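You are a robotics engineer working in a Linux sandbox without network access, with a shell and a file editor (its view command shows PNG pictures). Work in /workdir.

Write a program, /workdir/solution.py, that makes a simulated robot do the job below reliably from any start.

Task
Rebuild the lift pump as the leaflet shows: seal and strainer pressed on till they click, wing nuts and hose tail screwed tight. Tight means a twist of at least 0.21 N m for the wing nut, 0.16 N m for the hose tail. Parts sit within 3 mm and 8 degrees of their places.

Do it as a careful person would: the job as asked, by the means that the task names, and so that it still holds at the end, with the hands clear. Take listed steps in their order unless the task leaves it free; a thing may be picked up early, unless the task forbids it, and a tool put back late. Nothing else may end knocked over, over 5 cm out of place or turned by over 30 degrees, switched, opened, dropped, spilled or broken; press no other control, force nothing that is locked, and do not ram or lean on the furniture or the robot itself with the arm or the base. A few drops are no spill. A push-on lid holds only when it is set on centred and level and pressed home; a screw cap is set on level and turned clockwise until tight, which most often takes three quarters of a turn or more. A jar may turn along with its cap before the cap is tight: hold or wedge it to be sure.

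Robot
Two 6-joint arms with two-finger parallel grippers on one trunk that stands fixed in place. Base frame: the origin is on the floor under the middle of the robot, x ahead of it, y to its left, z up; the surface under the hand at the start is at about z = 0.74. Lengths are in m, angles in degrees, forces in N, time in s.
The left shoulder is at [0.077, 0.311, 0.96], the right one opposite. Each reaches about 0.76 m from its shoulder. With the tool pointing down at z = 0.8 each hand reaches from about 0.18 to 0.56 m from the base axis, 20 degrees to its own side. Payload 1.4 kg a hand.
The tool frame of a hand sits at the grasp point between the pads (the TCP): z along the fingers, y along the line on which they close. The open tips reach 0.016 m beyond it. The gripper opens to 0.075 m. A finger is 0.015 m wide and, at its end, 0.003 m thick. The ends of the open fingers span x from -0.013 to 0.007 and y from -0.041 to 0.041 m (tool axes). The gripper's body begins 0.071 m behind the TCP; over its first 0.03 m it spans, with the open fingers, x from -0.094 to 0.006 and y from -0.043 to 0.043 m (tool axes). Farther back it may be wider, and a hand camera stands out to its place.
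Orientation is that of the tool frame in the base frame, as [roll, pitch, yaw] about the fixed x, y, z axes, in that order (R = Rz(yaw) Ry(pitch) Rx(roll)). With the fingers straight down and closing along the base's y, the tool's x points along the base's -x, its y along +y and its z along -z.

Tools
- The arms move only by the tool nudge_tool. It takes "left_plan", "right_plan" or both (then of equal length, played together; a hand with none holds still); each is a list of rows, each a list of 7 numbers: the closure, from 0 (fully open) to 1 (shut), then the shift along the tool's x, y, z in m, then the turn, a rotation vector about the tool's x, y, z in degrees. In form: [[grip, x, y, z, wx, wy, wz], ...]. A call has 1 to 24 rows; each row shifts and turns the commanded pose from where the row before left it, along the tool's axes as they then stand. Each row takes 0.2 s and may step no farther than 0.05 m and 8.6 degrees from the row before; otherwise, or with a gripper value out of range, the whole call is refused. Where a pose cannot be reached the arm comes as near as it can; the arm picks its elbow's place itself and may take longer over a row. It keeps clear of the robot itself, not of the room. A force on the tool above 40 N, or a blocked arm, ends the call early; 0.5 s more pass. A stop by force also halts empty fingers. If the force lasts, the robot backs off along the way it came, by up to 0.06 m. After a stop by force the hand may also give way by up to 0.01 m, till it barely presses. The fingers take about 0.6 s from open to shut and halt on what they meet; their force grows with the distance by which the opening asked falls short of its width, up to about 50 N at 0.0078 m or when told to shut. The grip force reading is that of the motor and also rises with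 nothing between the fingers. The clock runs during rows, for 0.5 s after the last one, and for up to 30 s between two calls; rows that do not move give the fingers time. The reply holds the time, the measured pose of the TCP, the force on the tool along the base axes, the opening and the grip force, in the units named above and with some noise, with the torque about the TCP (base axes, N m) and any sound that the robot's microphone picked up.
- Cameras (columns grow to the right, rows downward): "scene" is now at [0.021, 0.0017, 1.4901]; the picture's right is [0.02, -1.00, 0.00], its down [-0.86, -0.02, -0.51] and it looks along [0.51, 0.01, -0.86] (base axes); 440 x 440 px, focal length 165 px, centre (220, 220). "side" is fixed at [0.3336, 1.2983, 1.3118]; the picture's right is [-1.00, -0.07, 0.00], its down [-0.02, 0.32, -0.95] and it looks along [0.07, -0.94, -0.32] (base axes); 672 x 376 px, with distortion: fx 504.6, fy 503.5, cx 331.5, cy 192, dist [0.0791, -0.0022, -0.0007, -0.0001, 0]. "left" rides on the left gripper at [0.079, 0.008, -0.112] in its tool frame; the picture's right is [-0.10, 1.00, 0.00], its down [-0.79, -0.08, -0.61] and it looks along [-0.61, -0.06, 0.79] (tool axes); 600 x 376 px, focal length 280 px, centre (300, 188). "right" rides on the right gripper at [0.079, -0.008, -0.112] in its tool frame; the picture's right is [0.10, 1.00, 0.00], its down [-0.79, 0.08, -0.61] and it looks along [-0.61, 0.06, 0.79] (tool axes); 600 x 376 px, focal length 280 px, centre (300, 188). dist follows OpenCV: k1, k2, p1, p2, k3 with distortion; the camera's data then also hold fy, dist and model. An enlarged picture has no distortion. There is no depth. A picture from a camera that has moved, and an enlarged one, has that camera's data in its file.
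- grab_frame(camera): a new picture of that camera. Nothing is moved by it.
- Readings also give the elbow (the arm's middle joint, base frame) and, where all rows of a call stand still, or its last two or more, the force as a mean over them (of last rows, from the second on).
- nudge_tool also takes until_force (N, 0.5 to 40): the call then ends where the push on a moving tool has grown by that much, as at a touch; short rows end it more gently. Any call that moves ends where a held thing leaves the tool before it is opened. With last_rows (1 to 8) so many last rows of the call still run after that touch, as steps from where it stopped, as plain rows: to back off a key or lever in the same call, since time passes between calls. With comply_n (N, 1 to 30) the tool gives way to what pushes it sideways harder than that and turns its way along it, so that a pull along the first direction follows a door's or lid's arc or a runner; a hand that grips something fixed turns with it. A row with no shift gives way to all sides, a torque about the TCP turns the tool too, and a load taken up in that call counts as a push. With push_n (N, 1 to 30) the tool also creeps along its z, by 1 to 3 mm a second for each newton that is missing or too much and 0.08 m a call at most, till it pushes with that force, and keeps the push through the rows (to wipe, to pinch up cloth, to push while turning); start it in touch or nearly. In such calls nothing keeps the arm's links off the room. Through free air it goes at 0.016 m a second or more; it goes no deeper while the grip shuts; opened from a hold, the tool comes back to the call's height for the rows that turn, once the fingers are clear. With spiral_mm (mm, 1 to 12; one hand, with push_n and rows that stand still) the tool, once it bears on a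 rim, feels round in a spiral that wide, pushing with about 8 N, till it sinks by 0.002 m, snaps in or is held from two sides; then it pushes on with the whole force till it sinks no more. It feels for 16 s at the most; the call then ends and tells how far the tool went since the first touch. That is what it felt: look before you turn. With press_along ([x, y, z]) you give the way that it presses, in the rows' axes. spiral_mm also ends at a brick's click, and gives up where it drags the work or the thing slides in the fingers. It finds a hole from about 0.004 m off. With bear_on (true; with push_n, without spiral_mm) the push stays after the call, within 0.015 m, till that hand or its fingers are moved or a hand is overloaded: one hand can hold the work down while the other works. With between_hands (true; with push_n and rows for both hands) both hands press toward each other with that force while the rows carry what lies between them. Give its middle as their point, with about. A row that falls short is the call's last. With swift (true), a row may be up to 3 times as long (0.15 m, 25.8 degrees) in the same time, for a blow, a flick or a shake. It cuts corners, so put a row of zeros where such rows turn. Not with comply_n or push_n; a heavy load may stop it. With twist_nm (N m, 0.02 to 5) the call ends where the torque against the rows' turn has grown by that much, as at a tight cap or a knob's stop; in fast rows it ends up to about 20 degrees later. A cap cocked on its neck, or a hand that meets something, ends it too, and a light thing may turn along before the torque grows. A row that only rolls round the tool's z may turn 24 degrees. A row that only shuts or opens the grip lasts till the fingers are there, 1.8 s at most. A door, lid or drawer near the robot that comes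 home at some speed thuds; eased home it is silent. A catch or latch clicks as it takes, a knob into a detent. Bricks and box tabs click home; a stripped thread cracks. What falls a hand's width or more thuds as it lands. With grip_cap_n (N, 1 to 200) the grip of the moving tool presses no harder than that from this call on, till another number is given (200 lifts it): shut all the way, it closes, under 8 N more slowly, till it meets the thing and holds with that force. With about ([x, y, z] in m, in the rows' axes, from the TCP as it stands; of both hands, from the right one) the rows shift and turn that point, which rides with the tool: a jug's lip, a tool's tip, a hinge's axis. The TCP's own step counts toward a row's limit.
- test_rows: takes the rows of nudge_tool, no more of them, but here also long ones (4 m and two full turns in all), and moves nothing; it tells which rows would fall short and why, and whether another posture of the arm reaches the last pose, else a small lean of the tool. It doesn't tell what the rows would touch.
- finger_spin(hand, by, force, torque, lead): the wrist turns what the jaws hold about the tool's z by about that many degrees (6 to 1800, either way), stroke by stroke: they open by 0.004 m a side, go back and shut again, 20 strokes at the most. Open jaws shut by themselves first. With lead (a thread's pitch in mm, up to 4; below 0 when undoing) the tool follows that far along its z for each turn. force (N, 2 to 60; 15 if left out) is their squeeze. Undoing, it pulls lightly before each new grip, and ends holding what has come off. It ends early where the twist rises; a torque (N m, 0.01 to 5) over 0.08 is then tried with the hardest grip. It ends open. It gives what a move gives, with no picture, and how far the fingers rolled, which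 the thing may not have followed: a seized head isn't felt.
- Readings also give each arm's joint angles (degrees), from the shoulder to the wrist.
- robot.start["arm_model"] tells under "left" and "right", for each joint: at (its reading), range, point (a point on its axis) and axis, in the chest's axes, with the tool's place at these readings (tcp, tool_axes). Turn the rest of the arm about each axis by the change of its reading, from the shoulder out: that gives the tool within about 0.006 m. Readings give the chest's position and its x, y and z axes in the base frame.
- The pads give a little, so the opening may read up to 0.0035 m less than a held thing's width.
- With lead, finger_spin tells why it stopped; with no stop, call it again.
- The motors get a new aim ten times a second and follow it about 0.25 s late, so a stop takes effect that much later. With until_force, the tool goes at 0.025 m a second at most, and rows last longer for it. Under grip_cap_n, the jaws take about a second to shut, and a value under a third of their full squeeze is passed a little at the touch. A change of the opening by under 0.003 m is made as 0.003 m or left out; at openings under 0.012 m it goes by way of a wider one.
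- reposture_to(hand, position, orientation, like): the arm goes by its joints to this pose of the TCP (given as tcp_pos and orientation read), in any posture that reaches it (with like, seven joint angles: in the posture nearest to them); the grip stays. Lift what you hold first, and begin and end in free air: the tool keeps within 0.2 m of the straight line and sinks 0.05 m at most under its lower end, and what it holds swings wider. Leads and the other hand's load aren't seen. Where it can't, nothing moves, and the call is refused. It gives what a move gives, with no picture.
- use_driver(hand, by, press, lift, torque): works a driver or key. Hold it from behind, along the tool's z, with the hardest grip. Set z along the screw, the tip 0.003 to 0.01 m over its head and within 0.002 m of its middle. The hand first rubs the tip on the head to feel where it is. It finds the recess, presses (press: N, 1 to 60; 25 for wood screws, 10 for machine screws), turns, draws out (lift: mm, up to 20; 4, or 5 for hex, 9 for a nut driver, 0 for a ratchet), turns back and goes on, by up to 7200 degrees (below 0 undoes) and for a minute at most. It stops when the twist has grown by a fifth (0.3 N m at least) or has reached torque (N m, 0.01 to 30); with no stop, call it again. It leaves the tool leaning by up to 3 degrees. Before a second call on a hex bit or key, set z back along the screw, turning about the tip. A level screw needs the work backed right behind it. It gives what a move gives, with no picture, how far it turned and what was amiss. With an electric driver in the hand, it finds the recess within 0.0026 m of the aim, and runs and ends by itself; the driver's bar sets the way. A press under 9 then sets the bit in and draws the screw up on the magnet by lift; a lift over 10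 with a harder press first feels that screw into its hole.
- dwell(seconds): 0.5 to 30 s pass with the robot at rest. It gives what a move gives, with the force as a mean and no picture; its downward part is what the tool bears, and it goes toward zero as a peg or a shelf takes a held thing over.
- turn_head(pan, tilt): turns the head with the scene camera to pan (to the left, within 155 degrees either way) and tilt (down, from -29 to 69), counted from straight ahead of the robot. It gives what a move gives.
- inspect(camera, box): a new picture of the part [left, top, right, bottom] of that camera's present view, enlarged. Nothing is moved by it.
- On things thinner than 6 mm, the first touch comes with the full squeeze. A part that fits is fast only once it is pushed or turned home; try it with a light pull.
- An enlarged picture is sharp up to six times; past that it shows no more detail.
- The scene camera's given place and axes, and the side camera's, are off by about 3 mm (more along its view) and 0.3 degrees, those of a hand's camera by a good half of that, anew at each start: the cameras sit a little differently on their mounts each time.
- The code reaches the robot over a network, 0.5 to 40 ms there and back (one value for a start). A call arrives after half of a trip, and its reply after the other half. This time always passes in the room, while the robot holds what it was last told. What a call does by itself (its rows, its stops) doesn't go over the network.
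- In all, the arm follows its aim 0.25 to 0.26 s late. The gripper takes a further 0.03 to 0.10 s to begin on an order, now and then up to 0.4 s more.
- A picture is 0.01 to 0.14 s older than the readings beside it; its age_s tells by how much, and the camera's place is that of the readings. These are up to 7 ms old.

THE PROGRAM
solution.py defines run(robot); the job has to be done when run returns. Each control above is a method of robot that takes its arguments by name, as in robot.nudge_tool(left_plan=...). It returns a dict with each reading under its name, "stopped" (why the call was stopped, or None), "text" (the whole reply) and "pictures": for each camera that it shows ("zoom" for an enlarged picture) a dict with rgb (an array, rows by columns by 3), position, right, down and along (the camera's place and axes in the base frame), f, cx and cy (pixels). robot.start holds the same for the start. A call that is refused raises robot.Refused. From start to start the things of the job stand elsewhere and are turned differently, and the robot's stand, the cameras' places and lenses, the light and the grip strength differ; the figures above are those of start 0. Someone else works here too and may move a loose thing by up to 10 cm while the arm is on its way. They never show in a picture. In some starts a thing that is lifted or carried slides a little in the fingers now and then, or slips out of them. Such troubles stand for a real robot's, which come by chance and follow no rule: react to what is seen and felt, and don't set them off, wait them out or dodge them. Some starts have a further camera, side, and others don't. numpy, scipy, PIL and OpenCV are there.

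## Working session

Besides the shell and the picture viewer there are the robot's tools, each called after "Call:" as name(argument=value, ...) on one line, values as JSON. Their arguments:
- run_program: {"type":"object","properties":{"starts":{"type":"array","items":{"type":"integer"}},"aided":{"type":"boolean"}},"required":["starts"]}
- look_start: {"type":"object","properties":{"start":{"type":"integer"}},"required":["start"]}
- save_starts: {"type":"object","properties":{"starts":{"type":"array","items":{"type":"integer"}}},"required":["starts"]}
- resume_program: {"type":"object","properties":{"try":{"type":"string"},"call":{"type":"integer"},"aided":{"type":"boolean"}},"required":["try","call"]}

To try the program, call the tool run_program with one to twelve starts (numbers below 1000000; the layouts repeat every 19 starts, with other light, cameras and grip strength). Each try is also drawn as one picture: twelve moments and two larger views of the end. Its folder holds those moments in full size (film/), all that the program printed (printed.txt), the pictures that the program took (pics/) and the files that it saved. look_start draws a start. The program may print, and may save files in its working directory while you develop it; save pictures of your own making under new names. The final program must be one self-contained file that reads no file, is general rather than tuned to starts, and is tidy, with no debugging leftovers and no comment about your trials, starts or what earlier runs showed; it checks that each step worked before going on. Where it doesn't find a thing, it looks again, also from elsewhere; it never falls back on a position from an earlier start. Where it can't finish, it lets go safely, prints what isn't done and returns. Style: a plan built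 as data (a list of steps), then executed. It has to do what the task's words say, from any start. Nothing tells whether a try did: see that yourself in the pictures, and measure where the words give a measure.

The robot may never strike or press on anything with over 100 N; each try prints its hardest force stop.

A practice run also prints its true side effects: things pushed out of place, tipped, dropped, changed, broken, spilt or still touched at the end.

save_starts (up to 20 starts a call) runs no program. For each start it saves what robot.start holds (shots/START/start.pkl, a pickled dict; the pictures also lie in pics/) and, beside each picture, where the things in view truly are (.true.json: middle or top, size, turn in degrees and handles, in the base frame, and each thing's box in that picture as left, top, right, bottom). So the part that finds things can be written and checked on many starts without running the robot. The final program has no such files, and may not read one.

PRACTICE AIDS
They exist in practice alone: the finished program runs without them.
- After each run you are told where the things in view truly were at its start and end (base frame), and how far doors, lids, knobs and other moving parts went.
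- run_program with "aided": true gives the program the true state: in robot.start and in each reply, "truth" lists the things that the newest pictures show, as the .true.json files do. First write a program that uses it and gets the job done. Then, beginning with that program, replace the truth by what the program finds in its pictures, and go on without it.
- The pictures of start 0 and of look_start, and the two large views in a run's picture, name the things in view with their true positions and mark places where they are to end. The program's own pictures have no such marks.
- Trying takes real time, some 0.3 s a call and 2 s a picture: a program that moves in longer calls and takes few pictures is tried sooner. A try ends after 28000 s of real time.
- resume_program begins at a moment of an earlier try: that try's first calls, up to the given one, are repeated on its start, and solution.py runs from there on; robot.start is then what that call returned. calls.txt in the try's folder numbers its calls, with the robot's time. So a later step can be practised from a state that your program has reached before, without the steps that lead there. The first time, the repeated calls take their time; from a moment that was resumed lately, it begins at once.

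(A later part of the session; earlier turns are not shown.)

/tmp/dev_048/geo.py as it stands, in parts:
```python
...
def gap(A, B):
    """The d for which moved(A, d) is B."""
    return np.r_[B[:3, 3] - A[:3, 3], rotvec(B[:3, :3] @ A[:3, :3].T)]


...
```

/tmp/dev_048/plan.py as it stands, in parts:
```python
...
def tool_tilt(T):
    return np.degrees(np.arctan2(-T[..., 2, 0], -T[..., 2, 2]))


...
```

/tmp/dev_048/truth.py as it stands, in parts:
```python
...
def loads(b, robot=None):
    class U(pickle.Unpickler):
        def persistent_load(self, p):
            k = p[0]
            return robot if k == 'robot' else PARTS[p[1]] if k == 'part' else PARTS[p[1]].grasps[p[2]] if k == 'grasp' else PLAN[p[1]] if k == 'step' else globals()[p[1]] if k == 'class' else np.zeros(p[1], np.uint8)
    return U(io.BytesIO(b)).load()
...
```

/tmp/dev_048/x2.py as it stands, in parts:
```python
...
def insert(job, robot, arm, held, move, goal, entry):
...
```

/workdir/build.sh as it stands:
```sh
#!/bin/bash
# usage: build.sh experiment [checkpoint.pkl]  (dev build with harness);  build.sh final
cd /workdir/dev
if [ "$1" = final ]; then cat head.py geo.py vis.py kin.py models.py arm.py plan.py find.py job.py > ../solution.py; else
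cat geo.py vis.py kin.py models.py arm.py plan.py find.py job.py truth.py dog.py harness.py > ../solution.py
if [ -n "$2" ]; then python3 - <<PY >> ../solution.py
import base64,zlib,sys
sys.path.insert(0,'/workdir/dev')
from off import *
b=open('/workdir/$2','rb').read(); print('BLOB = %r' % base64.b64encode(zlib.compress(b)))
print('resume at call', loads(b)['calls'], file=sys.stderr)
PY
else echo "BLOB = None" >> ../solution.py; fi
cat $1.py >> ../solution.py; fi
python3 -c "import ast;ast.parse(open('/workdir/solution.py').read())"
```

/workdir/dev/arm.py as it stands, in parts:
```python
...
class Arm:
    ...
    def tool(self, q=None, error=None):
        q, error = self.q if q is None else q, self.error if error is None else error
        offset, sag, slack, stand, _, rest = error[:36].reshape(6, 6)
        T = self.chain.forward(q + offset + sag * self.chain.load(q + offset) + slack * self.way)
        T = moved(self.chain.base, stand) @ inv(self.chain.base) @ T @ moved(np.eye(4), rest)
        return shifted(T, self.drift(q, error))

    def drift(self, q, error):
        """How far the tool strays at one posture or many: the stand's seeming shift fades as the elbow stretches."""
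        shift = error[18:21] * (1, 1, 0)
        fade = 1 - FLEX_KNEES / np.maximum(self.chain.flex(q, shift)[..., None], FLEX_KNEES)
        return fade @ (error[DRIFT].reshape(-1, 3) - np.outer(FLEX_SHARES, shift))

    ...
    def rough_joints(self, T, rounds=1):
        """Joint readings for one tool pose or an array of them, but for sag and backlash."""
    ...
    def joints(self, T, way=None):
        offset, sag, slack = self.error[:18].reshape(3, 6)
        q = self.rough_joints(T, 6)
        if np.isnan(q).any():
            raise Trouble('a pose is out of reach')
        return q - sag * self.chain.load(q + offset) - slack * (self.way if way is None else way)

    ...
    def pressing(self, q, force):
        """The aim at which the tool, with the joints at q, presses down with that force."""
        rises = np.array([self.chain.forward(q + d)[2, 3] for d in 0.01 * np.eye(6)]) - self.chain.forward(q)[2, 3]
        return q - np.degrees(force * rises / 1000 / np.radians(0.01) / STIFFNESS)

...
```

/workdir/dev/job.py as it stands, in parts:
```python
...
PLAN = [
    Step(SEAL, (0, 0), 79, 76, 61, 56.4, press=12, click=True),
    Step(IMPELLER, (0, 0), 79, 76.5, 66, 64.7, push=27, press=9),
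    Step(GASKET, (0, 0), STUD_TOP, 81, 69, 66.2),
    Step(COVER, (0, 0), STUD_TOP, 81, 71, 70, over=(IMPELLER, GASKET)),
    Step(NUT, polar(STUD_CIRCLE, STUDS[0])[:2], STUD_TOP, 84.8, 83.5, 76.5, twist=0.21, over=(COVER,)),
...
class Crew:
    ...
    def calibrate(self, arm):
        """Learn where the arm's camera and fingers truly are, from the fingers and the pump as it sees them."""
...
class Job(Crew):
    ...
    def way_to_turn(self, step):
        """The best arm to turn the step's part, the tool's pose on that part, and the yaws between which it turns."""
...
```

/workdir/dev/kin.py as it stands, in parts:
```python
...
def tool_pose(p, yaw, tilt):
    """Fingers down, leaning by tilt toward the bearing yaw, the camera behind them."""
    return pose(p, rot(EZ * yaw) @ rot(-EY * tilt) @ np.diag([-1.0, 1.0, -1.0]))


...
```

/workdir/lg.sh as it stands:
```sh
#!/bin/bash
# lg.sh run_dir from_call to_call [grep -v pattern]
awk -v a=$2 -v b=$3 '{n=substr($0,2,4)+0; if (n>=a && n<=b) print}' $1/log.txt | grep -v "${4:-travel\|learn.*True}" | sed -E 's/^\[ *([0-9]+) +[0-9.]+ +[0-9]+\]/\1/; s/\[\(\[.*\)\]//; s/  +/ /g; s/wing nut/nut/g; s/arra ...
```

```bash
cd /workdir && W=330 ./lg.sh runs/046_start114 138 215 "try \[" | head -70; echo; W=200 ./lg.sh runs/046_start131 158 200 "try \[" | head -50; grep "STEP [567]\|tighten 0\.[2-9]" runs/046_start132/log.txt
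```

```text
141 learn left True 0.54 n641 [-0.16 -0.29 -0.11 0.01 -0. -0.01] q3 74 
142 on seat gasket True 0.63 [-0.22 0.06 -0.18 -0.02 -0.22 0. ] .9] yaw -31 tilt 19 side 0 [] o027
142 STEP 3 cover again 0
142 LOCATE cover
143 travel left p [331.9 -7.1 853. ] yaw -48 tilt 10 side 0
146 learn left True 0.55 n686 [ 0.11 0.4 -0.32 0.05 0.03 0. ] q3 86 
147 sight True cover mid [337.8 -7.5 763.5] tilt 4 yaw 93 moved [ 1.89 2.3 -0.66 2.1 -1.01 2.51] ['0.21/0.75/0.50', '0.13/0.70/0.41'] [] o028
147 choose ('left', 'p [334.2 -3.9 779.7] yaw -57 tilt 31 side 4', 'w 28/44', ([ 1, 0, 11]), 'direct', '', 'c2 1.0s')
148 travel left p [334.2 -3.9 824.7] yaw -57 tilt 31 side 4
150 sight True cover mid [336.2 -10. 759.4] tilt 13 yaw 97 moved [ 0.3 -2.45 -3.85 -0.23 -9.26 4.2 ] ['0.54/0.75/0.73'] o029
150 choose ('left', 'p [329.1 -5.3 773.6] yaw -52 tilt 37 side 11', 'w 28/44', ([-1, 0, 11]), 'direct', '', 'c5 0.1s')
150 TAKE cover mid [336.2 -10. 759.4] tilt 13 yaw 97
153 sight True cover mid [336.9 -10.8 758.9] tilt 13 yaw 97 moved [ 0.72 -0.8 -0.45 -0.07 -0.26 -0.24] ['0.47/0.68/0.54'] o030
154 <nudge_tool {}> stopped in row 1 (left hand): the force on the tool passed its limit at 40 N (the readings are from after the stop); the commanded pose is now the measured one
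154 !! run Stopped stopped in row 1 (left hand): the force on the tool passed its limit at 40 N (the readings are from after the stop); the commanded pose is now the measured one 
154 RECOVER
159 STEP 3 cover again 1
159 LOCATE cover
159 travel right p [342.7 -5. 846.5] yaw 46 tilt -0 side 0
162 learn right True 0.70 n450 [ 0.6 -0.99 -0.4 -0.17 -0.09 -0.12] q3 74 
163 sight True cover mid [336.6 -11.7 758.5] tilt 13 yaw 97 moved [-0.38 -0.9 -0.47 0.27 0.3 0.12] ['0.64/0.81/0.87', '0.40/0.72/0.61'] [] o031
163 choose ('right', 'p [328.2 -16. 772.1] yaw 36 tilt 41 side -6', 'w 28/44', ([-1, 0, 11]), 'direct', '', 'c4 0.0s')
164 travel right p [328.2 -16. 817.1] yaw 36 tilt 41 side -6
166 sight True cover mid [335.6 -10.1 758.5] tilt 13 yaw 97 moved [-0.99 1.63 -0.01 0.04 0.03 0.11] ['0.64/0.65/0.75'] o032
166 choose ('right', 'p [327.3 -14.4 772.1] yaw 36 tilt 41 side -6', 'w 28/44', ([-1, 0, 11]), 'direct', '', 'c4 0.1s')
166 TAKE cover mid [335.6 -10.1 758.5] tilt 13 yaw 97
169 sight True cover mid [336.6 -10.7 758.4] tilt 13 yaw 97 moved [ 1.01 -0.6 -0.04 -0.14 -0.13 -0.07] ['0.56/0.46/0.53'] o033
170 grip right 0.0 -> 27.0
172 held True cover 0.59 [-0.68 0.11 -0.34 0.01 0.12 0.5 ] open 27.0 world cover mid [334.1 -12.5 794.5] tilt 12 yaw -24 [] o034
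172 PUT ON
172 travel right p [492.5 9. 904.1] yaw 61 tilt 30 side -0
173 CHECK
174 learn right True 0.63 n404 [-0.22 0.29 0.1 0. -0. 0.09] q3 66 
175 on seat impeller True 0.38 [-0.13 0.26 0.19 -0.5 0.8 -1.75] .1] yaw 61 tilt 30 side -0 [] o035
176 learn right True 0.57 n445 [ 0.04 0.05 -0.09 -0.01 -0.01 0. ] q3 66 
177 on seat gasket True 0.74 [-0.67 0.2 0.67 -0.01 -0.2 -0.03] . ] yaw 61 tilt 30 side -0 [] o036
178 learn right True 0.66 n379 [ 0.02 0.03 -0.05 -0. -0.01 0. ] q3 66 
179 held True cover 0.61 [-0.06 0.03 0.2 0.05 -0.11 -0.05] open 27.0 world cover mid [495.5 15. 887.2] tilt 0 yaw 1 [] o037
181 learn right True 0.70 n437 [ 0.1 -0.06 0.03 0.01 -0.03 -0. ] q3 70 
182 held True cover 0.60 [-0.02 -0. 0.04 0.01 -0.02 -0. ] open 27.0 world cover mid [496.4 14.4 860. ] tilt 0 yaw 0 [] o038
187 settle [-0.66 -0.72 0.54 -0.17 0.3 -0.03] tries 5
188 feel_in True [-0.26 -0.02 -3.57] calls 1 F [0.3, -0.4, 0.7]
190 <nudge_tool {}> stopped in row 1 (right hand): the force on the tool passed its limit at 40 N (the readings are from after the stop); the commanded pose is now the measured one
190 !! run Stopped stopped in row 1 (right hand): the force on the tool passed its limit at 40 N (the readings are from after the stop); the commanded pose is now the measured one 
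190 RECOVER
195 STEP 3 cover again 2
196 travel left p [465.7 34.2 928.6] yaw -33 tilt 30 side 0
198 learn left True 0.66 n461 [ 0.17 0.22 -0.24 0.02 -0. 0.03] q3 79 
199 on seat cover True 0.58 [ 0.28 0.75 0.04 -0.28 0. -0.04] 9] yaw -33 tilt 30 side -0 [] o039
199 STEP 4 nut again 0
199 LOCATE nut
200 travel right p [ 381.7 -254.1 854.5] yaw 8 tilt -0 side 0
204 learn right True 0.64 n468 [ 0.12 1.64 0.65 0.29 -0.17 -0.3 ] q3 105 
205 sight True nut mid [ 376.4 -254.6 760.4] tilt 91 yaw 33 moved [ 1.46 1.77 -0.2 -14.73 31.11 -3.09] ['0.31/0.60/0.41', '0.43/0.72/0.68'] [] o040
205 choose ('right', 'p [ 378.1 -256.7 771.7] yaw -58 tilt -21 side -1', 'w 29/45', ([-4.5, 0. , 10.5]), 'detour', '', 'c28 1.4s')
206 travel right p [ 378.1 -256.7 816.7] yaw -58 tilt -21 side -1
208 sight True nut mid [ 374. -256.8 761.2] tilt 93 yaw 33 moved [-2.42 -2.22 1.05 -0.08 2.4 0.13] ['0.33/0.76/0.62'] o041
208 choose ('right', 'p [ 376.2 -258.9 772.5] yaw -57 tilt -23 side -3', 'w 29/45', ([-4.5, 0. , 10.5]), 'detour', '', 'c29 0.6s')
208 TAKE nut mid [ 374. -256.8 761.2] tilt 93 yaw 33
211 sight True nut mid [ 374.6 -256.3 761.2] tilt 92 yaw 33 moved [ 0.67 0.51 -0.17 -0.54 -0.13 -0.19] ['0.33/0.72/0.60'] o042
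213 grip right 0.0 -> 28.8
215 held True nut 0.38 [-0.33 0.12 0.35 -6.51 -1.95 -4. ] open 28.8 world nut mid [ 374.6 -255.9 798.5] tilt 91 yaw -147 [] o043
215 SET DOWN
215 travel right p [402.9 -47.1 796.3] yaw 43 tilt 50 side 0

159 grip right 0.0 -> 26.6
161 held True cover 0.53 [-0.75 0.08 -1.57 -0.25 0.38 0.87] open 26.6 world cover mid [ 230.9 -240.7 798. ] tilt 12 yaw -58 [] o029
161 PUT ON
161 travel right p [394.3 17.7 905. ] yaw 151 tilt -10 side -0
162 CHECK
163 learn right True 0.58 n433 [-0.12 0.1 0.13 0.05 -0.07 0.09] q3 68 
164 on seat impeller True 0.52 [0.02 0.02 3.51 0.25 0.02 0.73] 1] yaw 151 tilt -10 side 0 [] o030
164 !! check_under Trouble the impeller is not home 
164 RECOVER
165 SET DOWN
165 travel right p [ 390.5 -200. 808.8] yaw 13 tilt -5 side 0
167 learn right True 0.62 n200 [ 1.09 1.04 -0.6 0.14 -0.03 -0.03] q3 95 
172 set down cover mid [ 390. -200. 765.8] tilt 0 yaw -18
173 STEP 2 impeller again 0
174 travel left p [389.3 22.4 930.1] yaw -40 tilt 10 side 0
176 learn left True 0.65 n524 [-0.12 0.25 -0.23 0.02 0.04 0.01] q3 69 
177 on seat impeller True 0.41 [-0.01 -0.03 -0.66 0.13 0.05 -0.03] 3] yaw -40 tilt 10 side -0 [] o031
177 STEP 3 cover again 0
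177 LOCATE cover
178 travel right p [ 398.7 -199.8 855.7] yaw 16 tilt -0 side 0
182 learn right True 0.66 n698 [ 0.33 -0.02 -0.2 0.01 -0.04 -0.05] q3 94 
183 sight True cover mid [ 390. -200.3 766. ] tilt 0 yaw -18 moved [-0. -0.23 0.22 0.16 -0.11 -0.24] ['0.62/0.85/0.96', '0.61/0.85/0.95'] [] o032
183 choose ('right', 'p [ 387.4 -201.6 782.9] yaw 27 tilt 20 side 0', 'w 28/44', ([ 1, 0, 11]), 'direct', '', 'c1 0.0s')
184 travel right p [ 387.4 -201.6 827.9] yaw 27 tilt 20 side 0
186 sight True cover mid [ 390.7 -199.8 766.3] tilt 0 yaw -18 moved [ 0.73 0.46 0.29 0.05 -0.09 0.04] ['0.63/0.78/0.92'] o033
186 choose ('right', 'p [ 388.1 -201.2 783.2] yaw 27 tilt 20 side 0', 'w 28/44', ([ 1, 0, 11]), 'direct', '', 'c1 0.1s')
186 TAKE cover mid [ 390.7 -199.8 766.3] tilt 0 yaw -18
189 sight True cover mid [ 390.8 -199.9 765.8] tilt 0 yaw -18 moved [ 0.08 -0.07 -0.43 -0. 0.03 0.21] ['0.61/0.69/0.82'] o034
190 grip right 0.0 -> 26.2
192 held True cover 0.59 [-0.01 0.11 -0.07 -0.21 -0.22 0.04] open 26.2 world cover mid [ 389. -198.2 804.1] tilt 0 yaw -17 [] o035
192 PUT ON
192 travel right p [393.9 14.9 906.3] yaw 45 tilt 20 side -0
193 CHECK
194 learn right True 0.61 n374 [ 0.23 -0.23 -0.08 -0.07 -0.05 -0. ] q3 77 
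195 on seat impeller True 0.35 [-0.05 0.13 -0.17 -0.33 0.07 -0.06] . ] yaw 44 tilt 19 side -0 [] o036
196 learn right True 0.55 n415 [-0.03 0.05 0.01 -0. -0.01 0. ] q3 77 
197 on seat gasket True 0.69 [ 0.29 0.13 0.4 -0.22 0.16 0.39] . ] yaw 44 tilt 19 side -0 [] o037
198 learn right True 0.63 n361 [-0.02 0. 0.01 -0. -0. 0. ] q3 77 
199 held True cover 0.57 [ 0.11 -0.02 -0.15 0.1 0.04 0.01] open 26.2 world cover mid [396.9 13.8 889.2] tilt 0 yaw -1 [] o038
[ 315  424.9 1034]    tighten 0.370383983615083
[ 324  433.9 1053]    tighten 0.37413937094716787
[ 327  435.2 1055]  STEP 5 wing nut again 0
[ 462  649.5 1500]    tighten 0.37578350544268907
[ 471  660.3 1525]    tighten 0.35779499698015604
[ 474  661.6 1528]  STEP 6 wing nut again 0
[ 627  925.3 2033]    tighten 0.37482137757398054
[ 637  935.9 2055]    tighten 0.35658743305907464
[ 640  937.2 2057]  STEP 7 strainer again 0
[ 774 1106.9 2392]    tighten 0.46
[ 781 1114.2 2405]    tighten 0.30861140549624727
```

```bash
cd /workdir && cat > t97.py <<'E'
import sys,pickle; sys.path.insert(0,'/workdir/dev')
from off import *
np.set_printoptions(precision=2,suppress=True,linewidth=200)
for s in (116,129):
  job=loads(open('runs/049_start%d/ck_ready.pkl'%s,'rb').read())['job']
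  for arm in job.arms:
    arm.error=np.r_[arm.error[:36],np.zeros(12)]
    T=tool_pose((532,-19,860),80,35) if arm.hand=='right' else tool_pose((500,60,880),-60,25)
    q=arm.joints(T); print(s,arm.hand,q,gap(arm.tool(q),T),arm.rough_joints(T)-q,arm.drift(q,arm.error), arm.pressing(q,10)-q)
    job.travel=lambda arm,T: print('   view tilt %.0f'%tool_tilt(T),arm.rough_joints(T).round())
    arm.learn=lambda *a:1; arm.look=lambda *a:None; job.sight_kit=lambda *a,**k:1
    try: job.calibrate(arm)
    except AttributeError: pass
  for k in (4,5,6,9):
    t=time.time(); arm,hold,low,high=job.way_to_turn(PLAN[k]); print(k,arm.hand,tool_tilt(hold),high-low,time.time()-t)
E
OMP_NUM_THREADS=1 python3 t97.py && ./build.sh full
```

```text
116 left [-26.52  39.02  74.68  41.53 104.28  31.81] [ 0. -0.  0. -0. -0. -0.] [-0.15  0.11 -0.14  0.17 -0.11 -0.06] [0. 0. 0.] [ 0.    3.94  2.58  2.74 -0.96 -0.08]
   view tilt 23 [-38.  34.  71.  49.  91.   1.]
   view tilt 38 [-25.  39.  73.  45. 124.  58.]
   view tilt 45 [-38.  12. 120.  -1.  91.   1.]
   view tilt 30 [-45.  39.  71.  44.  70. -41.]
116 right [ 27.49  48.42  64.29  37.96  61.85 -49.48] [-0.01  0.01 -0.    0.   -0.   -0.  ] [-0.15  0.23  0.02  0.05  0.03 -0.08] [-0.91  0.23  0.  ] [0.   4.4  2.78 3.72 2.45 0.26]
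   view tilt 23 [33. 24. 86. 42. 90. -1.]
   view tilt 30 [ 23.  32.  80.  44.  64. -57.]
   view tilt 45 [ 34.   3. 130.  -4.  91.  -1.]
   view tilt 30 [ 43.  38.  73.  51. 116.  62.]
4 right 20.0 155.0 1.211467981338501
5 right 35.0 95.00000000000001 0.7845315933227539
6 right 10.0 220.0 1.532642126083374
9 right 40.0 115.0 1.0151124000549316
129 left [-26.29  43.69  67.63  48.85 103.64  31.59] [ 0.01 -0.   -0.01 -0.   -0.   -0.  ] [-0.15  0.51 -0.02  0.08 -0.09 -0.05] [0. 0. 0.] [ 0.    3.92  2.43  1.9  -0.91  0.03]
   view tilt 30 [-30.  31.  82.  39.  90.   1.]
   view tilt 34 [-21.  41.  71.  44. 113.  39.]
   view tilt 45 [-30.  19. 113.   5.  90.   1.]
   view tilt 38 [-40.  41.  74.  39.  63. -41.]
129 right [ 25.14  58.06  48.1   54.85  60.8  -49.16] [ 0.02  0.01 -0.01  0.   -0.    0.  ] [-0.08  0.48 -0.15  0.08  0.12 -0.06] [0.48 0.18 0.  ] [ 0.    4.3   2.47  2.02  2.83 -0.14]
   view tilt 30 [32. 38. 70. 45. 88. -1.]
   view tilt 41 [ 22.  42.  75.  36.  60. -38.]
   view tilt 45 [ 32.  25. 105.   9.  88.  -1.]
   view tilt 38 [ 38.  40.  76.  33. 105.  22.]
4 right 45.0 90.0 0.5808689594268799
5 left 55.0 95.0 0.3908419609069824
6 left 35.0 110.0 0.8041384220123291
9 left 40.0 110.0 0.5541200637817383
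```

Call:
run_program(starts=[133,134,135,136,140,142,144,145,147,148,149,150])

```text
start 133: the program ran to its end; ended at 2112 s after 1619 calls; force stops 1, the hardest at 40 N; side effects: none; picture: runs/052_start133/film.png
truly, at the start (base frame, m): pump impeller middle [0.42, 0.2, 0.769], turned -90.0 degrees; pump gasket middle [0.53, 0.184, 0.764], turned -90.0 degrees; pump cover middle [0.346, -0.003, 0.761], turned 7.0 degrees; valve poppet middle [0.463, 0.265, 0.773], turned -56.0 degrees; shaft seal middle [0.42, 0.135, 0.765], turned -90.0 degrees; wing nut middle [0.634, -0.166, 0.746], turned 55.0 degrees; wing nut middle [0.576, -0.045, 0.761], turned -156.0 degrees; wing nut middle [0.373, -0.25, 0.761], turned 33.0 degrees; inlet strainer middle [0.566, -0.254, 0.765], turned 16.0 degrees; hose tail middle [0.355, 0.33, 0.758], turned 46.0 degrees; pump motor middle [0.495, 0.03, 0.797], turned -90.0 degrees; lift pump kit board middle [0.495, 0.02, 0.753], turned -90.0 degrees
truly, at the end (base frame, m): pump impeller middle [0.495, 0.02, 0.826], turned -94.0 degrees; pump gasket middle [0.495, 0.01, 0.822], turned -90.0 degrees; pump cover middle [0.505, 0.025, 0.836], turned 29.0 degrees; valve poppet middle [0.496, 0.082, 0.833], turned -94.0 degrees; shaft seal middle [0.495, 0.02, 0.814], turned -91.0 degrees; wing nut middle [0.533, 0.042, 0.84], turned 137.0 degrees; wing nut middle [0.457, 0.042, 0.84], turned 20.0 degrees; wing nut middle [0.495, -0.024, 0.84], turned 151.0 degrees; inlet strainer middle [0.495, 0.02, 0.849], turned 82.0 degrees; hose tail middle [0.495, 0.082, 0.848], turned 82.0 degrees; orange t-shirt middle [0.634, -0.422, 0.777], its own corners (two of the hem, then the upper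 outer ends) [[0.563, -0.421, 0.741], [0.633, -0.408, 0.742], [0.686, -0.511, 0.741], [0.585, -0.347, 0.742]], the middle of its top edge [0.723, -0.433, 0.745], 18% lying open
Trouble: stopped in row 11 (right hand): the held thing left the tool; the commanded pose is now the measured one
Trouble: the wing nut does not screw down
Trouble: the wing nut does not screw down
Trouble: stopped in row 1 (left hand): the held thing left the tool; the commanded pose is now the measured one
Trouble: stopped in row 1 (left hand): the force on the tool passed its limit at 40 N (the readings are from after the stop); the commanded pose is now the measured one
Trouble: stopped in row 4 (left hand): the held thing left the tool; the commanded pose is now the measured one
The pump is rebuilt.

start 134: the program ran to its end; ended at 1211 s after 856 calls; force stops 0; side effects: none; picture: runs/052_start134/film.png
truly, at the start (base frame, m): pump impeller middle [0.42, 0.25, 0.769], turned -90.0 degrees; pump gasket middle [0.53, 0.234, 0.764], turned -90.0 degrees; pump cover middle [0.593, -0.157, 0.766], turned -10.0 degrees; valve poppet middle [0.61, 0.358, 0.773], turned 148.0 degrees; shaft seal middle [0.42, 0.185, 0.765], turned -90.0 degrees; wing nut middle [0.493, -0.103, 0.761], turned -164.0 degrees; wing nut middle [0.323, 0.01, 0.747], turned -26.0 degrees; wing nut middle [0.402, -0.111, 0.761], turned -21.0 degrees; inlet strainer middle [0.344, -0.129, 0.751], turned -68.0 degrees; hose tail middle [0.568, 0.312, 0.772], turned 95.0 degrees; pump motor middle [0.495, 0.08, 0.797], turned -90.0 degrees; lift pump kit board middle [0.495, 0.07, 0.753], turned -90.0 degrees
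truly, at the end (base frame, m): pump impeller middle [0.494, 0.07, 0.826], turned -92.0 degrees; pump gasket middle [0.495, 0.059, 0.822], turned -90.0 degrees; pump cover middle [0.505, 0.076, 0.836], turned 30.0 degrees; valve poppet middle [0.495, 0.132, 0.833], turned 120.0 degrees; shaft seal middle [0.495, 0.07, 0.814], turned -96.0 degrees; wing nut middle [0.457, 0.092, 0.84], turned -36.0 degrees; wing nut middle [0.533, 0.092, 0.84], turned 90.0 degrees; wing nut middle [0.495, 0.026, 0.84], turned 78.0 degrees; inlet strainer middle [0.495, 0.07, 0.849], turned -80.0 degrees; hose tail middle [0.495, 0.132, 0.848], turned 97.0 degrees; orange t-shirt middle [0.634, -0.372, 0.777], its own corners (two of the hem, then the upper outer ends) [[0.563, -0.371, 0.741], [0.633, -0.358, 0.742], [0.686, -0.461, 0.741], [0.585, -0.298, 0.742]], the middle of its top edge [0.723, -0.383, 0.745], 18% lying open; pump motor middle [0.495, 0.08, 0.797], turned -90.0 degrees; lift pump kit board middle [0.495, 0.07, 0.753], turned -90.0 degrees
The pump is rebuilt.

start 135: the program ran to its end; ended at 1221 s after 891 calls; force stops 0; side effects: none; picture: runs/052_start135/film.png
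truly, at the start (base frame, m): pump impeller middle [0.42, 0.15, 0.769], turned -90.0 degrees; pump gasket middle [0.53, 0.134, 0.764], turned -90.0 degrees; pump cover middle [0.367, -0.227, 0.766], turned 114.0 degrees; valve poppet middle [0.519, 0.246, 0.773], turned -74.0 degrees; shaft seal middle [0.42, 0.085, 0.765], turned -90.0 degrees; wing nut middle [0.325, 0.088, 0.747], turned -122.0 degrees; wing nut middle [0.442, -0.339, 0.747], turned 68.0 degrees; wing nut middle [0.32, -0.054, 0.747], turned 82.0 degrees; inlet strainer middle [0.46, -0.215, 0.765], turned 76.0 degrees; hose tail middle [0.421, 0.287, 0.758], turned -1.0 degrees; pump motor middle [0.495, -0.02, 0.797], turned -90.0 degrees; lift pump kit board middle [0.495, -0.03, 0.753], turned -90.0 degrees
truly, at the end (base frame, m): pump impeller middle [0.495, -0.03, 0.826], turned -94.0 degrees; pump gasket middle [0.495, -0.041, 0.822], turned -90.0 degrees; pump cover middle [0.486, -0.024, 0.836], turned 150.0 degrees; valve poppet middle [0.496, 0.032, 0.833], turned -93.0 degrees; shaft seal middle [0.495, -0.03, 0.814], turned -116.0 degrees; wing nut middle [0.533, -0.008, 0.84], turned 136.0 degrees; wing nut middle [0.457, -0.008, 0.84], turned 166.0 degrees; wing nut middle [0.495, -0.074, 0.84], turned 159.0 degrees; inlet strainer middle [0.495, -0.029, 0.849], turned 107.0 degrees; hose tail middle [0.496, 0.032, 0.848], turned 15.0 degrees; orange t-shirt middle [0.634, -0.472, 0.777], its own corners (two of the hem, then the upper outer ends) [[0.562, -0.471, 0.741], [0.633, -0.458, 0.742], [0.686, -0.561, 0.741], [0.585, -0.398, 0.742]], the middle of its top edge [0.723, -0.483, 0.745], 18% lying open; pump motor middle [0.495, -0.02, 0.797], turned -90.0 degrees
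Trouble: the place of the wing nut stays in doubt
The pump is rebuilt.

start 136: the program ran to its end; ended at 1459 s after 1035 calls; force stops 0; side effects: none; picture: runs/052_start136/film.png
truly, at the start (base frame, m): pump impeller middle [0.42, 0.15, 0.769], turned -90.0 degrees; pump gasket middle [0.53, 0.134, 0.764], turned -90.0 degrees; pump cover middle [0.33, -0.041, 0.757], turned -136.0 degrees; valve poppet middle [0.343, 0.207, 0.759], turned 71.0 degrees; shaft seal middle [0.42, 0.085, 0.765], turned -90.0 degrees; wing nut middle [0.631, -0.098, 0.749], turned -103.0 degrees; wing nut middle [0.539, -0.344, 0.747], turned -11.0 degrees; wing nut middle [0.451, -0.258, 0.761], turned 142.0 degrees; inlet strainer middle [0.582, -0.241, 0.765], turned 124.0 degrees; hose tail middle [0.641, 0.225, 0.758], turned 81.0 degrees; pump motor middle [0.495, -0.02, 0.797], turned -90.0 degrees; lift pump kit board middle [0.495, -0.03, 0.753], turned -90.0 degrees
truly, at the end (base frame, m): pump impeller middle [0.495, -0.03, 0.826], turned -94.0 degrees; pump gasket middle [0.496, -0.041, 0.822], turned -90.0 degrees; pump cover middle [0.495, -0.04, 0.836], turned -90.0 degrees; valve poppet middle [0.495, 0.032, 0.833], turned 57.0 degrees; shaft seal middle [0.495, -0.03, 0.814], turned -101.0 degrees; wing nut middle [0.457, -0.008, 0.84], turned 162.0 degrees; wing nut middle [0.495, -0.074, 0.84], turned -139.0 degrees; wing nut middle [0.533, -0.009, 0.84], turned 146.0 degrees; inlet strainer middle [0.495, -0.029, 0.849], turned 152.0 degrees; hose tail middle [0.495, 0.032, 0.848], turned 105.0 degrees; orange t-shirt middle [0.634, -0.472, 0.777], its own corners (two of the hem, then the upper outer ends) [[0.562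, -0.471, 0.741], [0.633, -0.458, 0.742], [0.686, -0.561, 0.741], [0.585, -0.398, 0.742]], the middle of its top edge [0.723, -0.483, 0.745], 18% lying open
Trouble: stopped in row 5 (right hand): the held thing left the tool; the commanded pose is now the measured one
Trouble: stopped in row 8 (right hand): the held thing left the tool; the commanded pose is now the measured one
Trouble: stopped in row 3 (right hand): the held thing left the tool; the commanded pose is now the measured one
The pump is rebuilt.

start 140: the program ran to its end; ended at 1181 s after 813 calls; force stops 0; side effects: none; picture: runs/052_start140/film.png
truly, at the start (base frame, m): pump impeller middle [0.27, 0.2, 0.769], turned -90.0 degrees; pump gasket middle [0.38, 0.184, 0.764], turned -90.0 degrees; pump cover middle [0.201, 0.006, 0.761], turned -167.0 degrees; valve poppet middle [0.254, 0.362, 0.759], turned -21.0 degrees; shaft seal middle [0.27, 0.135, 0.765], turned -90.0 degrees; wing nut middle [0.201, -0.167, 0.747], turned 136.0 degrees; wing nut middle [0.438, 0.072, 0.761], turned 49.0 degrees; wing nut middle [0.227, -0.087, 0.761], turned -23.0 degrees; inlet strainer middle [0.313, -0.086, 0.765], turned -179.0 degrees; hose tail middle [0.491, 0.267, 0.763], turned 156.0 degrees; pump motor middle [0.345, 0.03, 0.797], turned -90.0 degrees; lift pump kit board middle [0.345, 0.02, 0.753], turned -90.0 degrees; lift pump leaflet middle [0.633, -0.025, 0.873], turned -84.0 degrees
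truly, at the end (base frame, m): pump impeller middle [0.345, 0.02, 0.826], turned -91.0 degrees; pump gasket middle [0.345, 0.01, 0.822], turned -90.0 degrees; pump cover middle [0.335, 0.026, 0.836], turned 150.0 degrees; valve poppet middle [0.345, 0.082, 0.833], turned -81.0 degrees; shaft seal middle [0.345, 0.02, 0.814], turned -103.0 degrees; wing nut middle [0.345, -0.024, 0.84], turned 114.0 degrees; wing nut middle [0.307, 0.042, 0.84], turned 142.0 degrees; wing nut middle [0.383, 0.042, 0.84], turned -56.0 degrees; inlet strainer middle [0.345, 0.02, 0.849], turned 174.0 degrees; hose tail middle [0.345, 0.082, 0.848], turned -138.0 degrees; orange t-shirt middle [0.484, -0.422, 0.777], its own corners (two of the hem, then the upper outer ends) [[0.412, -0.421, 0.741], [0.483, -0.408, 0.742], [0.536, -0.511, 0.741], [0.435, -0.348, 0.742]], the middle of its top edge [0.573, -0.433, 0.745], 18% lying open; pump motor middle [0.345, 0.03, 0.797], turned -90.0 degrees; lift pump kit board middle [0.345, 0.02, 0.753], turned -90.0 degrees
Trouble: stopped in row 2 (left hand): the held thing left the tool; the commanded pose is now the measured one
The pump is rebuilt.

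start 142: the program ran to its end; ended at 1241 s after 897 calls; force stops 0; side effects: none; picture: runs/052_start142/film.png
truly, at the start (base frame, m): pump impeller middle [0.42, 0.2, 0.769], turned -90.0 degrees; pump gasket middle [0.53, 0.184, 0.764], turned -90.0 degrees; pump cover middle [0.507, -0.162, 0.766], turned -40.0 degrees; valve poppet middle [0.632, 0.304, 0.759], turned 95.0 degrees; shaft seal middle [0.42, 0.135, 0.765], turned -90.0 degrees; wing nut middle [0.348, -0.201, 0.747], turned 9.0 degrees; wing nut middle [0.386, -0.094, 0.761], turned -94.0 degrees; wing nut middle [0.346, -0.28, 0.747], turned 70.0 degrees; inlet strainer middle [0.459, -0.295, 0.751], turned -128.0 degrees; hose tail middle [0.575, 0.257, 0.772], turned 103.0 degrees; pump motor middle [0.495, 0.03, 0.797], turned -90.0 degrees; lift pump kit board middle [0.495, 0.02, 0.753], turned -90.0 degrees
truly, at the end (base frame, m): pump impeller middle [0.495, 0.02, 0.826], turned -93.0 degrees; pump gasket middle [0.494, 0.009, 0.822], turned -91.0 degrees; pump cover middle [0.504, 0.026, 0.836], turned 30.0 degrees; valve poppet middle [0.495, 0.082, 0.833], turned 60.0 degrees; shaft seal middle [0.495, 0.02, 0.814], turned -89.0 degrees; wing nut middle [0.533, 0.042, 0.84], turned 77.0 degrees; wing nut middle [0.495, -0.024, 0.84], turned 68.0 degrees; wing nut middle [0.457, 0.042, 0.84], turned 124.0 degrees; inlet strainer middle [0.494, 0.021, 0.849], turned -147.0 degrees; hose tail middle [0.495, 0.082, 0.848], turned 157.0 degrees; orange t-shirt middle [0.634, -0.422, 0.777], its own corners (two of the hem, then the upper outer ends) [[0.563, -0.421, 0.741], [0.633, -0.408, 0.742], [0.686, -0.511, 0.741], [0.585, -0.347, 0.742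]], the middle of its top edge [0.723, -0.433, 0.745], 18% lying open
Trouble: stopped in row 1 (right hand): the held thing left the tool; the commanded pose is now the measured one
The pump is rebuilt.

start 144: the program ran to its end; ended at 1293 s after 925 calls; force stops 0; side effects: none; picture: runs/052_start144/film.png
truly, at the start (base frame, m): pump impeller middle [0.37, 0.2, 0.769], turned -90.0 degrees; pump gasket middle [0.48, 0.184, 0.764], turned -90.0 degrees; pump cover middle [0.295, -0.2, 0.761], turned -174.0 degrees; valve poppet middle [0.553, 0.34, 0.747], turned -7.0 degrees; shaft seal middle [0.37, 0.135, 0.765], turned -90.0 degrees; wing nut middle [0.428, -0.106, 0.761], turned -109.0 degrees; wing nut middle [0.472, -0.266, 0.761], turned -38.0 degrees; wing nut middle [0.323, -0.05, 0.761], turned 23.0 degrees; inlet strainer middle [0.557, -0.058, 0.765], turned 73.0 degrees; hose tail middle [0.339, 0.279, 0.772], turned -145.0 degrees; pump motor middle [0.445, 0.03, 0.797], turned -90.0 degrees; lift pump kit board middle [0.445, 0.02, 0.753], turned -90.0 degrees
truly, at the end (base frame, m): pump impeller middle [0.444, 0.02, 0.826], turned -94.0 degrees; pump gasket middle [0.444, 0.009, 0.822], turned -90.0 degrees; pump cover middle [0.435, 0.026, 0.836], turned 150.0 degrees; valve poppet middle [0.444, 0.082, 0.833], turned -138.0 degrees; shaft seal middle [0.445, 0.02, 0.814], turned -95.0 degrees; wing nut middle [0.483, 0.042, 0.84], turned 82.0 degrees; wing nut middle [0.445, -0.024, 0.84], turned 92.0 degrees; wing nut middle [0.407, 0.042, 0.84], turned 167.0 degrees; inlet strainer middle [0.445, 0.021, 0.849], turned 87.0 degrees; hose tail middle [0.445, 0.082, 0.848], turned -74.0 degrees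; orange t-shirt middle [0.584, -0.422, 0.777], its own corners (two of the hem, then the upper outer ends) [[0.512, -0.421, 0.741], [0.583, -0.408, 0.742], [0.636, -0.511, 0.741], [0.535, -0.348, 0.742]], the middle of its top edge [0.673, -0.433, 0.745], 18% lying open; pump motor middle [0.445, 0.03, 0.797], turned -90.0 degrees; lift pump kit board middle [0.445, 0.02, 0.753], turned -90.0 degrees
Trouble: the wing nut is not where it was
The pump is rebuilt.

start 145: the program ran to its end; ended at 1342 s after 977 calls; force stops 0; side effects: none; picture: runs/052_start145/film.png
truly, at the start (base frame, m): pump impeller middle [0.42, 0.25, 0.769], turned -90.0 degrees; pump gasket middle [0.53, 0.234, 0.764], turned -90.0 degrees; pump cover middle [0.588, -0.179, 0.766], turned -112.0 degrees; valve poppet middle [0.655, 0.33, 0.747], turned 91.0 degrees; shaft seal middle [0.42, 0.185, 0.765], turned -90.0 degrees; wing nut middle [0.551, -0.027, 0.761], turned 8.0 degrees; wing nut middle [0.572, 0.14, 0.761], turned 122.0 degrees; wing nut middle [0.503, -0.172, 0.761], turned 61.0 degrees; inlet strainer middle [0.432, -0.256, 0.751], turned -88.0 degrees; hose tail middle [0.332, 0.354, 0.758], turned -3.0 degrees; pump motor middle [0.495, 0.08, 0.797], turned -90.0 degrees; lift pump kit board middle [0.495, 0.07, 0.753], turned -90.0 degrees
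truly, at the end (base frame, m): pump impeller middle [0.495, 0.07, 0.826], turned -92.0 degrees; pump gasket middle [0.495, 0.059, 0.822], turned -90.0 degrees; pump cover middle [0.494, 0.059, 0.836], turned -91.0 degrees; valve poppet middle [0.495, 0.132, 0.833], turned 76.0 degrees; shaft seal middle [0.495, 0.07, 0.814], turned -105.0 degrees; wing nut middle [0.495, 0.026, 0.84], turned 80.0 degrees; wing nut middle [0.533, 0.092, 0.84], turned 179.0 degrees; wing nut middle [0.457, 0.092, 0.84], turned 143.0 degrees; inlet strainer middle [0.495, 0.07, 0.849], turned -35.0 degrees; hose tail middle [0.495, 0.132, 0.848], turned 28.0 degrees; orange t-shirt middle [0.634, -0.372, 0.777], its own corners (two of the hem, then the upper outer ends) [[0.563, -0.371, 0.741], [0.633, -0.358, 0.742], [0.686, -0.461, 0.741], [0.585, -0.298, 0.742]], the middle of its top edge [0.723, -0.383, 0.745], 18% lying open; pump motor middle [0.495, 0.08, 0.797], turned -90.0 degrees; lift pump kit board middle [0.495, 0.07, 0.753], turned -90.0 degrees
Trouble: the fingers missed the strainer
The pump is rebuilt.

start 147: the program ran to its end; ended at 530 s after 314 calls; force stops 0; side effects: none; picture: runs/052_start147/film.png
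truly, at the start (base frame, m): pump impeller middle [0.42, 0.15, 0.769], turned -90.0 degrees; pump gasket middle [0.53, 0.134, 0.764], turned -90.0 degrees; pump cover middle [0.545, -0.191, 0.766], turned -90.0 degrees; valve poppet middle [0.604, 0.201, 0.773], turned 5.0 degrees; shaft seal middle [0.42, 0.085, 0.765], turned -90.0 degrees; wing nut middle [0.397, -0.359, 0.747], turned -176.0 degrees; wing nut middle [0.403, -0.271, 0.761], turned 108.0 degrees; wing nut middle [0.608, -0.031, 0.761], turned -142.0 degrees; inlet strainer middle [0.598, 0.043, 0.765], turned -133.0 degrees; hose tail middle [0.426, 0.303, 0.758], turned 2.0 degrees; pump motor middle [0.495, -0.02, 0.797], turned -90.0 degrees; lift pump kit board middle [0.495, -0.03, 0.753], turned -90.0 degrees
truly, at the end (base frame, m): pump impeller middle [0.495, -0.03, 0.826], turned -93.0 degrees; pump gasket middle [0.549, 0.04, 0.768], turned -143.0 degrees; pump cover middle [0.545, -0.191, 0.766], turned -90.0 degrees; valve poppet middle [0.604, 0.201, 0.773], turned 5.0 degrees; shaft seal middle [0.495, -0.03, 0.814], turned -101.0 degrees; wing nut middle [0.397, -0.359, 0.747], turned -176.0 degrees; wing nut middle [0.404, -0.273, 0.761], turned 108.0 degrees; wing nut middle [0.61, -0.03, 0.761], turned -142.0 degrees; inlet strainer middle [0.602, 0.046, 0.765], turned -129.0 degrees; hose tail middle [0.426, 0.303, 0.758], turned 2.0 degrees; orange t-shirt middle [0.634, -0.472, 0.777], its own corners (two of the hem, then the upper outer ends) [[0.562, -0.471, 0.741], [0.633, -0.458, 0.742], [0.686, -0.561, 0.741], [0.585, -0.398, 0.742]], the middle of its top edge [0.723, -0.483, 0.745], 18% lying open; pump motor middle [0.495, -0.02, 0.797], turned -90.0 degrees
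Trouble: stopped in row 5 (left hand): the held thing left the tool; the commanded pose is now the measured one
Trouble: the fingers missed the gasket
Trouble: the gasket is not where it was
Trouble: stopped in row 4 (left hand): the held thing left the tool; the commanded pose is now the measured one
Trouble: the gasket is not where it was
Trouble: the gasket is not where it was
Trouble: the gasket is not where it was
Trouble: the gasket is not where it was
Trouble: the gasket is not where it was
Trouble: the gasket is not where it was
Trouble: the gasket is not where it was
Trouble: the gasket is not where it was
Not done: gasket, cover, wing nut, wing nut, wing nut, strainer, poppet, hose tail

start 148: the program ran to its end; ended at 1475 s after 1149 calls; force stops 0; side effects: none; picture: runs/052_start148/film.png
truly, at the start (base frame, m): pump impeller middle [0.47, 0.2, 0.769], turned -90.0 degrees; pump gasket middle [0.58, 0.184, 0.764], turned -90.0 degrees; pump cover middle [0.392, -0.032, 0.757], turned 78.0 degrees; valve poppet middle [0.654, 0.324, 0.759], turned -160.0 degrees; shaft seal middle [0.47, 0.135, 0.765], turned -90.0 degrees; wing nut middle [0.404, -0.141, 0.747], turned -18.0 degrees; wing nut middle [0.63, -0.249, 0.761], turned -76.0 degrees; wing nut middle [0.501, -0.201, 0.761], turned -112.0 degrees; inlet strainer middle [0.361, -0.229, 0.751], turned 104.0 degrees; hose tail middle [0.618, 0.268, 0.772], turned 111.0 degrees; pump motor middle [0.545, 0.03, 0.797], turned -90.0 degrees; lift pump kit board middle [0.545, 0.02, 0.753], turned -90.0 degrees
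truly, at the end (base frame, m): pump impeller middle [0.545, 0.02, 0.826], turned -93.0 degrees; pump gasket middle [0.545, 0.01, 0.822], turned -90.0 degrees; pump cover middle [0.554, 0.026, 0.836], turned 30.0 degrees; valve poppet middle [0.545, 0.082, 0.833], turned 169.0 degrees; shaft seal middle [0.545, 0.02, 0.814], turned -98.0 degrees; wing nut middle [0.545, -0.024, 0.84], turned 142.0 degrees; wing nut middle [0.507, 0.042, 0.84], turned 79.0 degrees; wing nut middle [0.583, 0.042, 0.84], turned 83.0 degrees; inlet strainer middle [0.545, 0.021, 0.849], turned 126.0 degrees; hose tail middle [0.545, 0.082, 0.848], turned 139.0 degrees
The pump is rebuilt.

start 149: the program ran to its end; ended at 1410 s after 990 calls; force stops 0; side effects: none; picture: runs/052_start149/film.png
truly, at the start (base frame, m): pump impeller middle [0.27, 0.2, 0.769], turned -90.0 degrees; pump gasket middle [0.38, 0.184, 0.764], turned -90.0 degrees; pump cover middle [0.388, -0.243, 0.766], turned -106.0 degrees; valve poppet middle [0.304, 0.365, 0.759], turned 46.0 degrees; shaft seal middle [0.27, 0.135, 0.765], turned -90.0 degrees; wing nut middle [0.462, 0.117, 0.761], turned 9.0 degrees; wing nut middle [0.234, -0.062, 0.761], turned -76.0 degrees; wing nut middle [0.169, 0.032, 0.747], turned 100.0 degrees; inlet strainer middle [0.511, -0.03, 0.751], turned -139.0 degrees; hose tail middle [0.462, 0.331, 0.758], turned 40.0 degrees; pump motor middle [0.345, 0.03, 0.797], turned -90.0 degrees; lift pump kit board middle [0.345, 0.02, 0.753], turned -90.0 degrees; lift pump leaflet middle [0.629, -0.004, 0.873], turned -95.0 degrees
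truly, at the end (base frame, m): pump impeller middle [0.345, 0.02, 0.826], turned -93.0 degrees; pump gasket middle [0.345, 0.008, 0.822], turned -90.0 degrees; pump cover middle [0.345, 0.008, 0.836], turned -90.0 degrees; valve poppet middle [0.345, 0.082, 0.833], turned -17.0 degrees; shaft seal middle [0.345, 0.02, 0.814], turned -54.0 degrees; wing nut middle [0.345, -0.024, 0.841], turned -167.0 degrees; wing nut middle [0.383, 0.042, 0.841], turned -109.0 degrees; wing nut middle [0.307, 0.042, 0.84], turned 49.0 degrees; inlet strainer middle [0.345, 0.019, 0.849], turned -160.0 degrees; hose tail middle [0.345, 0.082, 0.848], turned 104.0 degrees; orange t-shirt middle [0.484, -0.422, 0.777], its own corners (two of the hem, then the upper outer ends) [[0.412, -0.421, 0.741], [0.483, -0.408, 0.742], [0.536, -0.511, 0.741], [0.435, -0.348, 0.742]], the middle of its top edge [0.573, -0.433, 0.745], 18% lying open; pump motor middle [0.345, 0.03, 0.797], turned -90.0 degrees; lift pump kit board middle [0.345, 0.02, 0.753], turned -90.0 degrees
Trouble: stopped in row 2 (left hand): the held thing left the tool; the commanded pose is now the measured one
Trouble: stopped in row 2 (right hand): the held thing left the tool; the commanded pose is now the measured one
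Trouble: the fingers missed the wing nut
The pump is rebuilt.

start 150: the program ran to its end; ended at 2513 s after 1385 calls; force stops 0; side effects: none; picture: runs/052_start150/film.png
truly, at the start (base frame, m): pump impeller middle [0.32, 0.2, 0.769], turned -90.0 degrees; pump gasket middle [0.43, 0.184, 0.764], turned -90.0 degrees; pump cover middle [0.221, -0.244, 0.757], turned -147.0 degrees; valve poppet middle [0.441, 0.258, 0.773], turned -173.0 degrees; shaft seal middle [0.32, 0.135, 0.765], turned -90.0 degrees; wing nut middle [0.255, 0.07, 0.747], turned 94.0 degrees; wing nut middle [0.444, -0.066, 0.761], turned -30.0 degrees; wing nut middle [0.364, -0.297, 0.747], turned 0.0 degrees; inlet strainer middle [0.37, -0.099, 0.765], turned 98.0 degrees; hose tail middle [0.359, 0.355, 0.752], turned -100.0 degrees; pump motor middle [0.395, 0.03, 0.797], turned -90.0 degrees; lift pump kit board middle [0.395, 0.02, 0.753], turned -90.0 degrees; lift pump leaflet middle [0.671, -0.027, 0.873], turned -80.0 degrees; orange t-shirt middle [0.534, -0.422, 0.777], its own corners (two of the hem, then the upper outer ends) [[0.462, -0.421, 0.741], [0.533, -0.408, 0.742], [0.586, -0.511, 0.741], [0.485, -0.348, 0.742]], the middle of its top edge [0.623, -0.433, 0.745], 18% lying open
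truly, at the end (base frame, m): pump impeller middle [0.395, 0.025, 0.829], turned -93.0 degrees; pump gasket middle [0.395, 0.014, 0.824], turned -90.0 degrees; pump cover middle [0.405, 0.029, 0.839], turned 29.0 degrees; valve poppet middle [0.396, 0.086, 0.84], turned 154.0 degrees; shaft seal middle [0.395, 0.025, 0.817], turned -94.0 degrees; wing nut middle [0.395, -0.02, 0.841], turned -159.0 degrees; wing nut middle [0.433, 0.045, 0.845], turned -30.0 degrees; wing nut middle [0.357, 0.046, 0.845], turned 18.0 degrees; inlet strainer middle [0.396, 0.023, 0.852], turned 119.0 degrees; hose tail middle [0.396, 0.085, 0.854], turned 115.0 degrees; orange t-shirt middle [0.534, -0.422, 0.777], its own corners (two of the hem, then the upper outer ends) [[0.462, -0.421, 0.741], [0.533, -0.408, 0.742], [0.586, -0.511, 0.741], [0.485, -0.348, 0.742]], the middle of its top edge [0.623, -0.433, 0.745], 18% lying open; pump motor middle [0.395, 0.036, 0.8], turned -91.0 degrees; lift pump kit board middle [0.395, 0.02, 0.753], turned -90.0 degrees
Trouble: the hose tail is not home
Trouble: no hose tail is to be found
Trouble: stopped in row 11 (left hand): the held thing left the tool; the commanded pose is now the measured one
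Trouble: stopped in row 9 (left hand): the held thing left the tool; the commanded pose is now the measured one
Trouble: the hose tail is not where it was
Trouble: no hose tail is to be found
Trouble: the hose tail is not where it was
Trouble: no hose tail is to be found
Trouble: the hose tail is not where it was
Trouble: the hose tail is not where it was
Trouble: no hose tail is to be found
Trouble: the fingers missed the hose tail
Not done: hose tail
```

```bash
cd /workdir && grep "STEP\|!!" runs/052_start150/log.txt | grep -v "torque grew" | sed 's/  */ /g' | cut -c1-150 | head -24; grep "learn" runs/052_start150/log.txt | grep "o[0-9]*_learn" | sed 's/  */ /g' | cut -c1-140 | head -30
```

```text
[ 39 65.1 282] STEP 0 seal again 0
[ 83 118.2 348] STEP 1 impeller again 0
[ 114 153.2 406] STEP 2 gasket again 0
[ 144 185.3 453] STEP 3 cover again 0
[ 177 224.2 512] STEP 4 wing nut again 0
[ 395 577.6 1450] STEP 5 wing nut again 0
[ 534 806.9 1863] STEP 6 wing nut again 0
[ 660 1018.3 2251] STEP 7 strainer again 0
[ 707 1073.2 2324] STEP 8 poppet again 0
[ 736 1103.0 2365] STEP 9 hose tail again 0
[ 795 1185.9 2479] !! carry_out Trouble the hose tail is not home 
[ 799 1195.2 2488] STEP 9 hose tail again 1
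[ 883 1405.6 2712] !! locate Trouble no hose tail is to be found 
[ 886 1411.5 2716] STEP 9 hose tail again 2
[ 916 1473.6 2843] !! run Stopped stopped in row 11 (left hand): the held thing left the tool; the commanded pose is now the measured one 
[ 921 1480.4 2850] STEP 9 hose tail again 3
[ 932 1499.3 2874] !! run Stopped stopped in row 9 (left hand): the held thing left the tool; the commanded pose is now the measured one 
[ 937 1505.9 2881] STEP 9 hose tail again 4
[ 957 1532.3 2916] !! carry_out Trouble the hose tail is not where it was 
[ 960 1538.8 2919] STEP 9 hose tail again 5
[1049 1756.1 3133] !! locate Trouble no hose tail is to be found 
[1052 1762.9 3136] STEP 9 hose tail again 6
[1071 1791.3 3170] !! carry_out Trouble the hose tail is not where it was 
[1074 1797.8 3173] STEP 9 hose tail again 7
[ 14 39.3 256] learn left True 0.73 n1178 [-2.32 4.33 -4.05 1.91 2.1 1.06] q3 86 o002_learn
[ 29 55.5 272] learn right True 0.66 n1103 [ -1.55 -12.43 -2.56 -2.07 0.84 -0.47] q3 80 o003_learn
[ 910 1460.3 2809] learn left True 0.63 n283 [ 1.6 -3.32 0.62 0.12 -0.08 -0.02] q3 89 o161_learn
[1363 2469.2 3829] learn right False 0.32 n546 [ 0. 0. 0. 0. -0. 0.] q3 83 o208_learn
```

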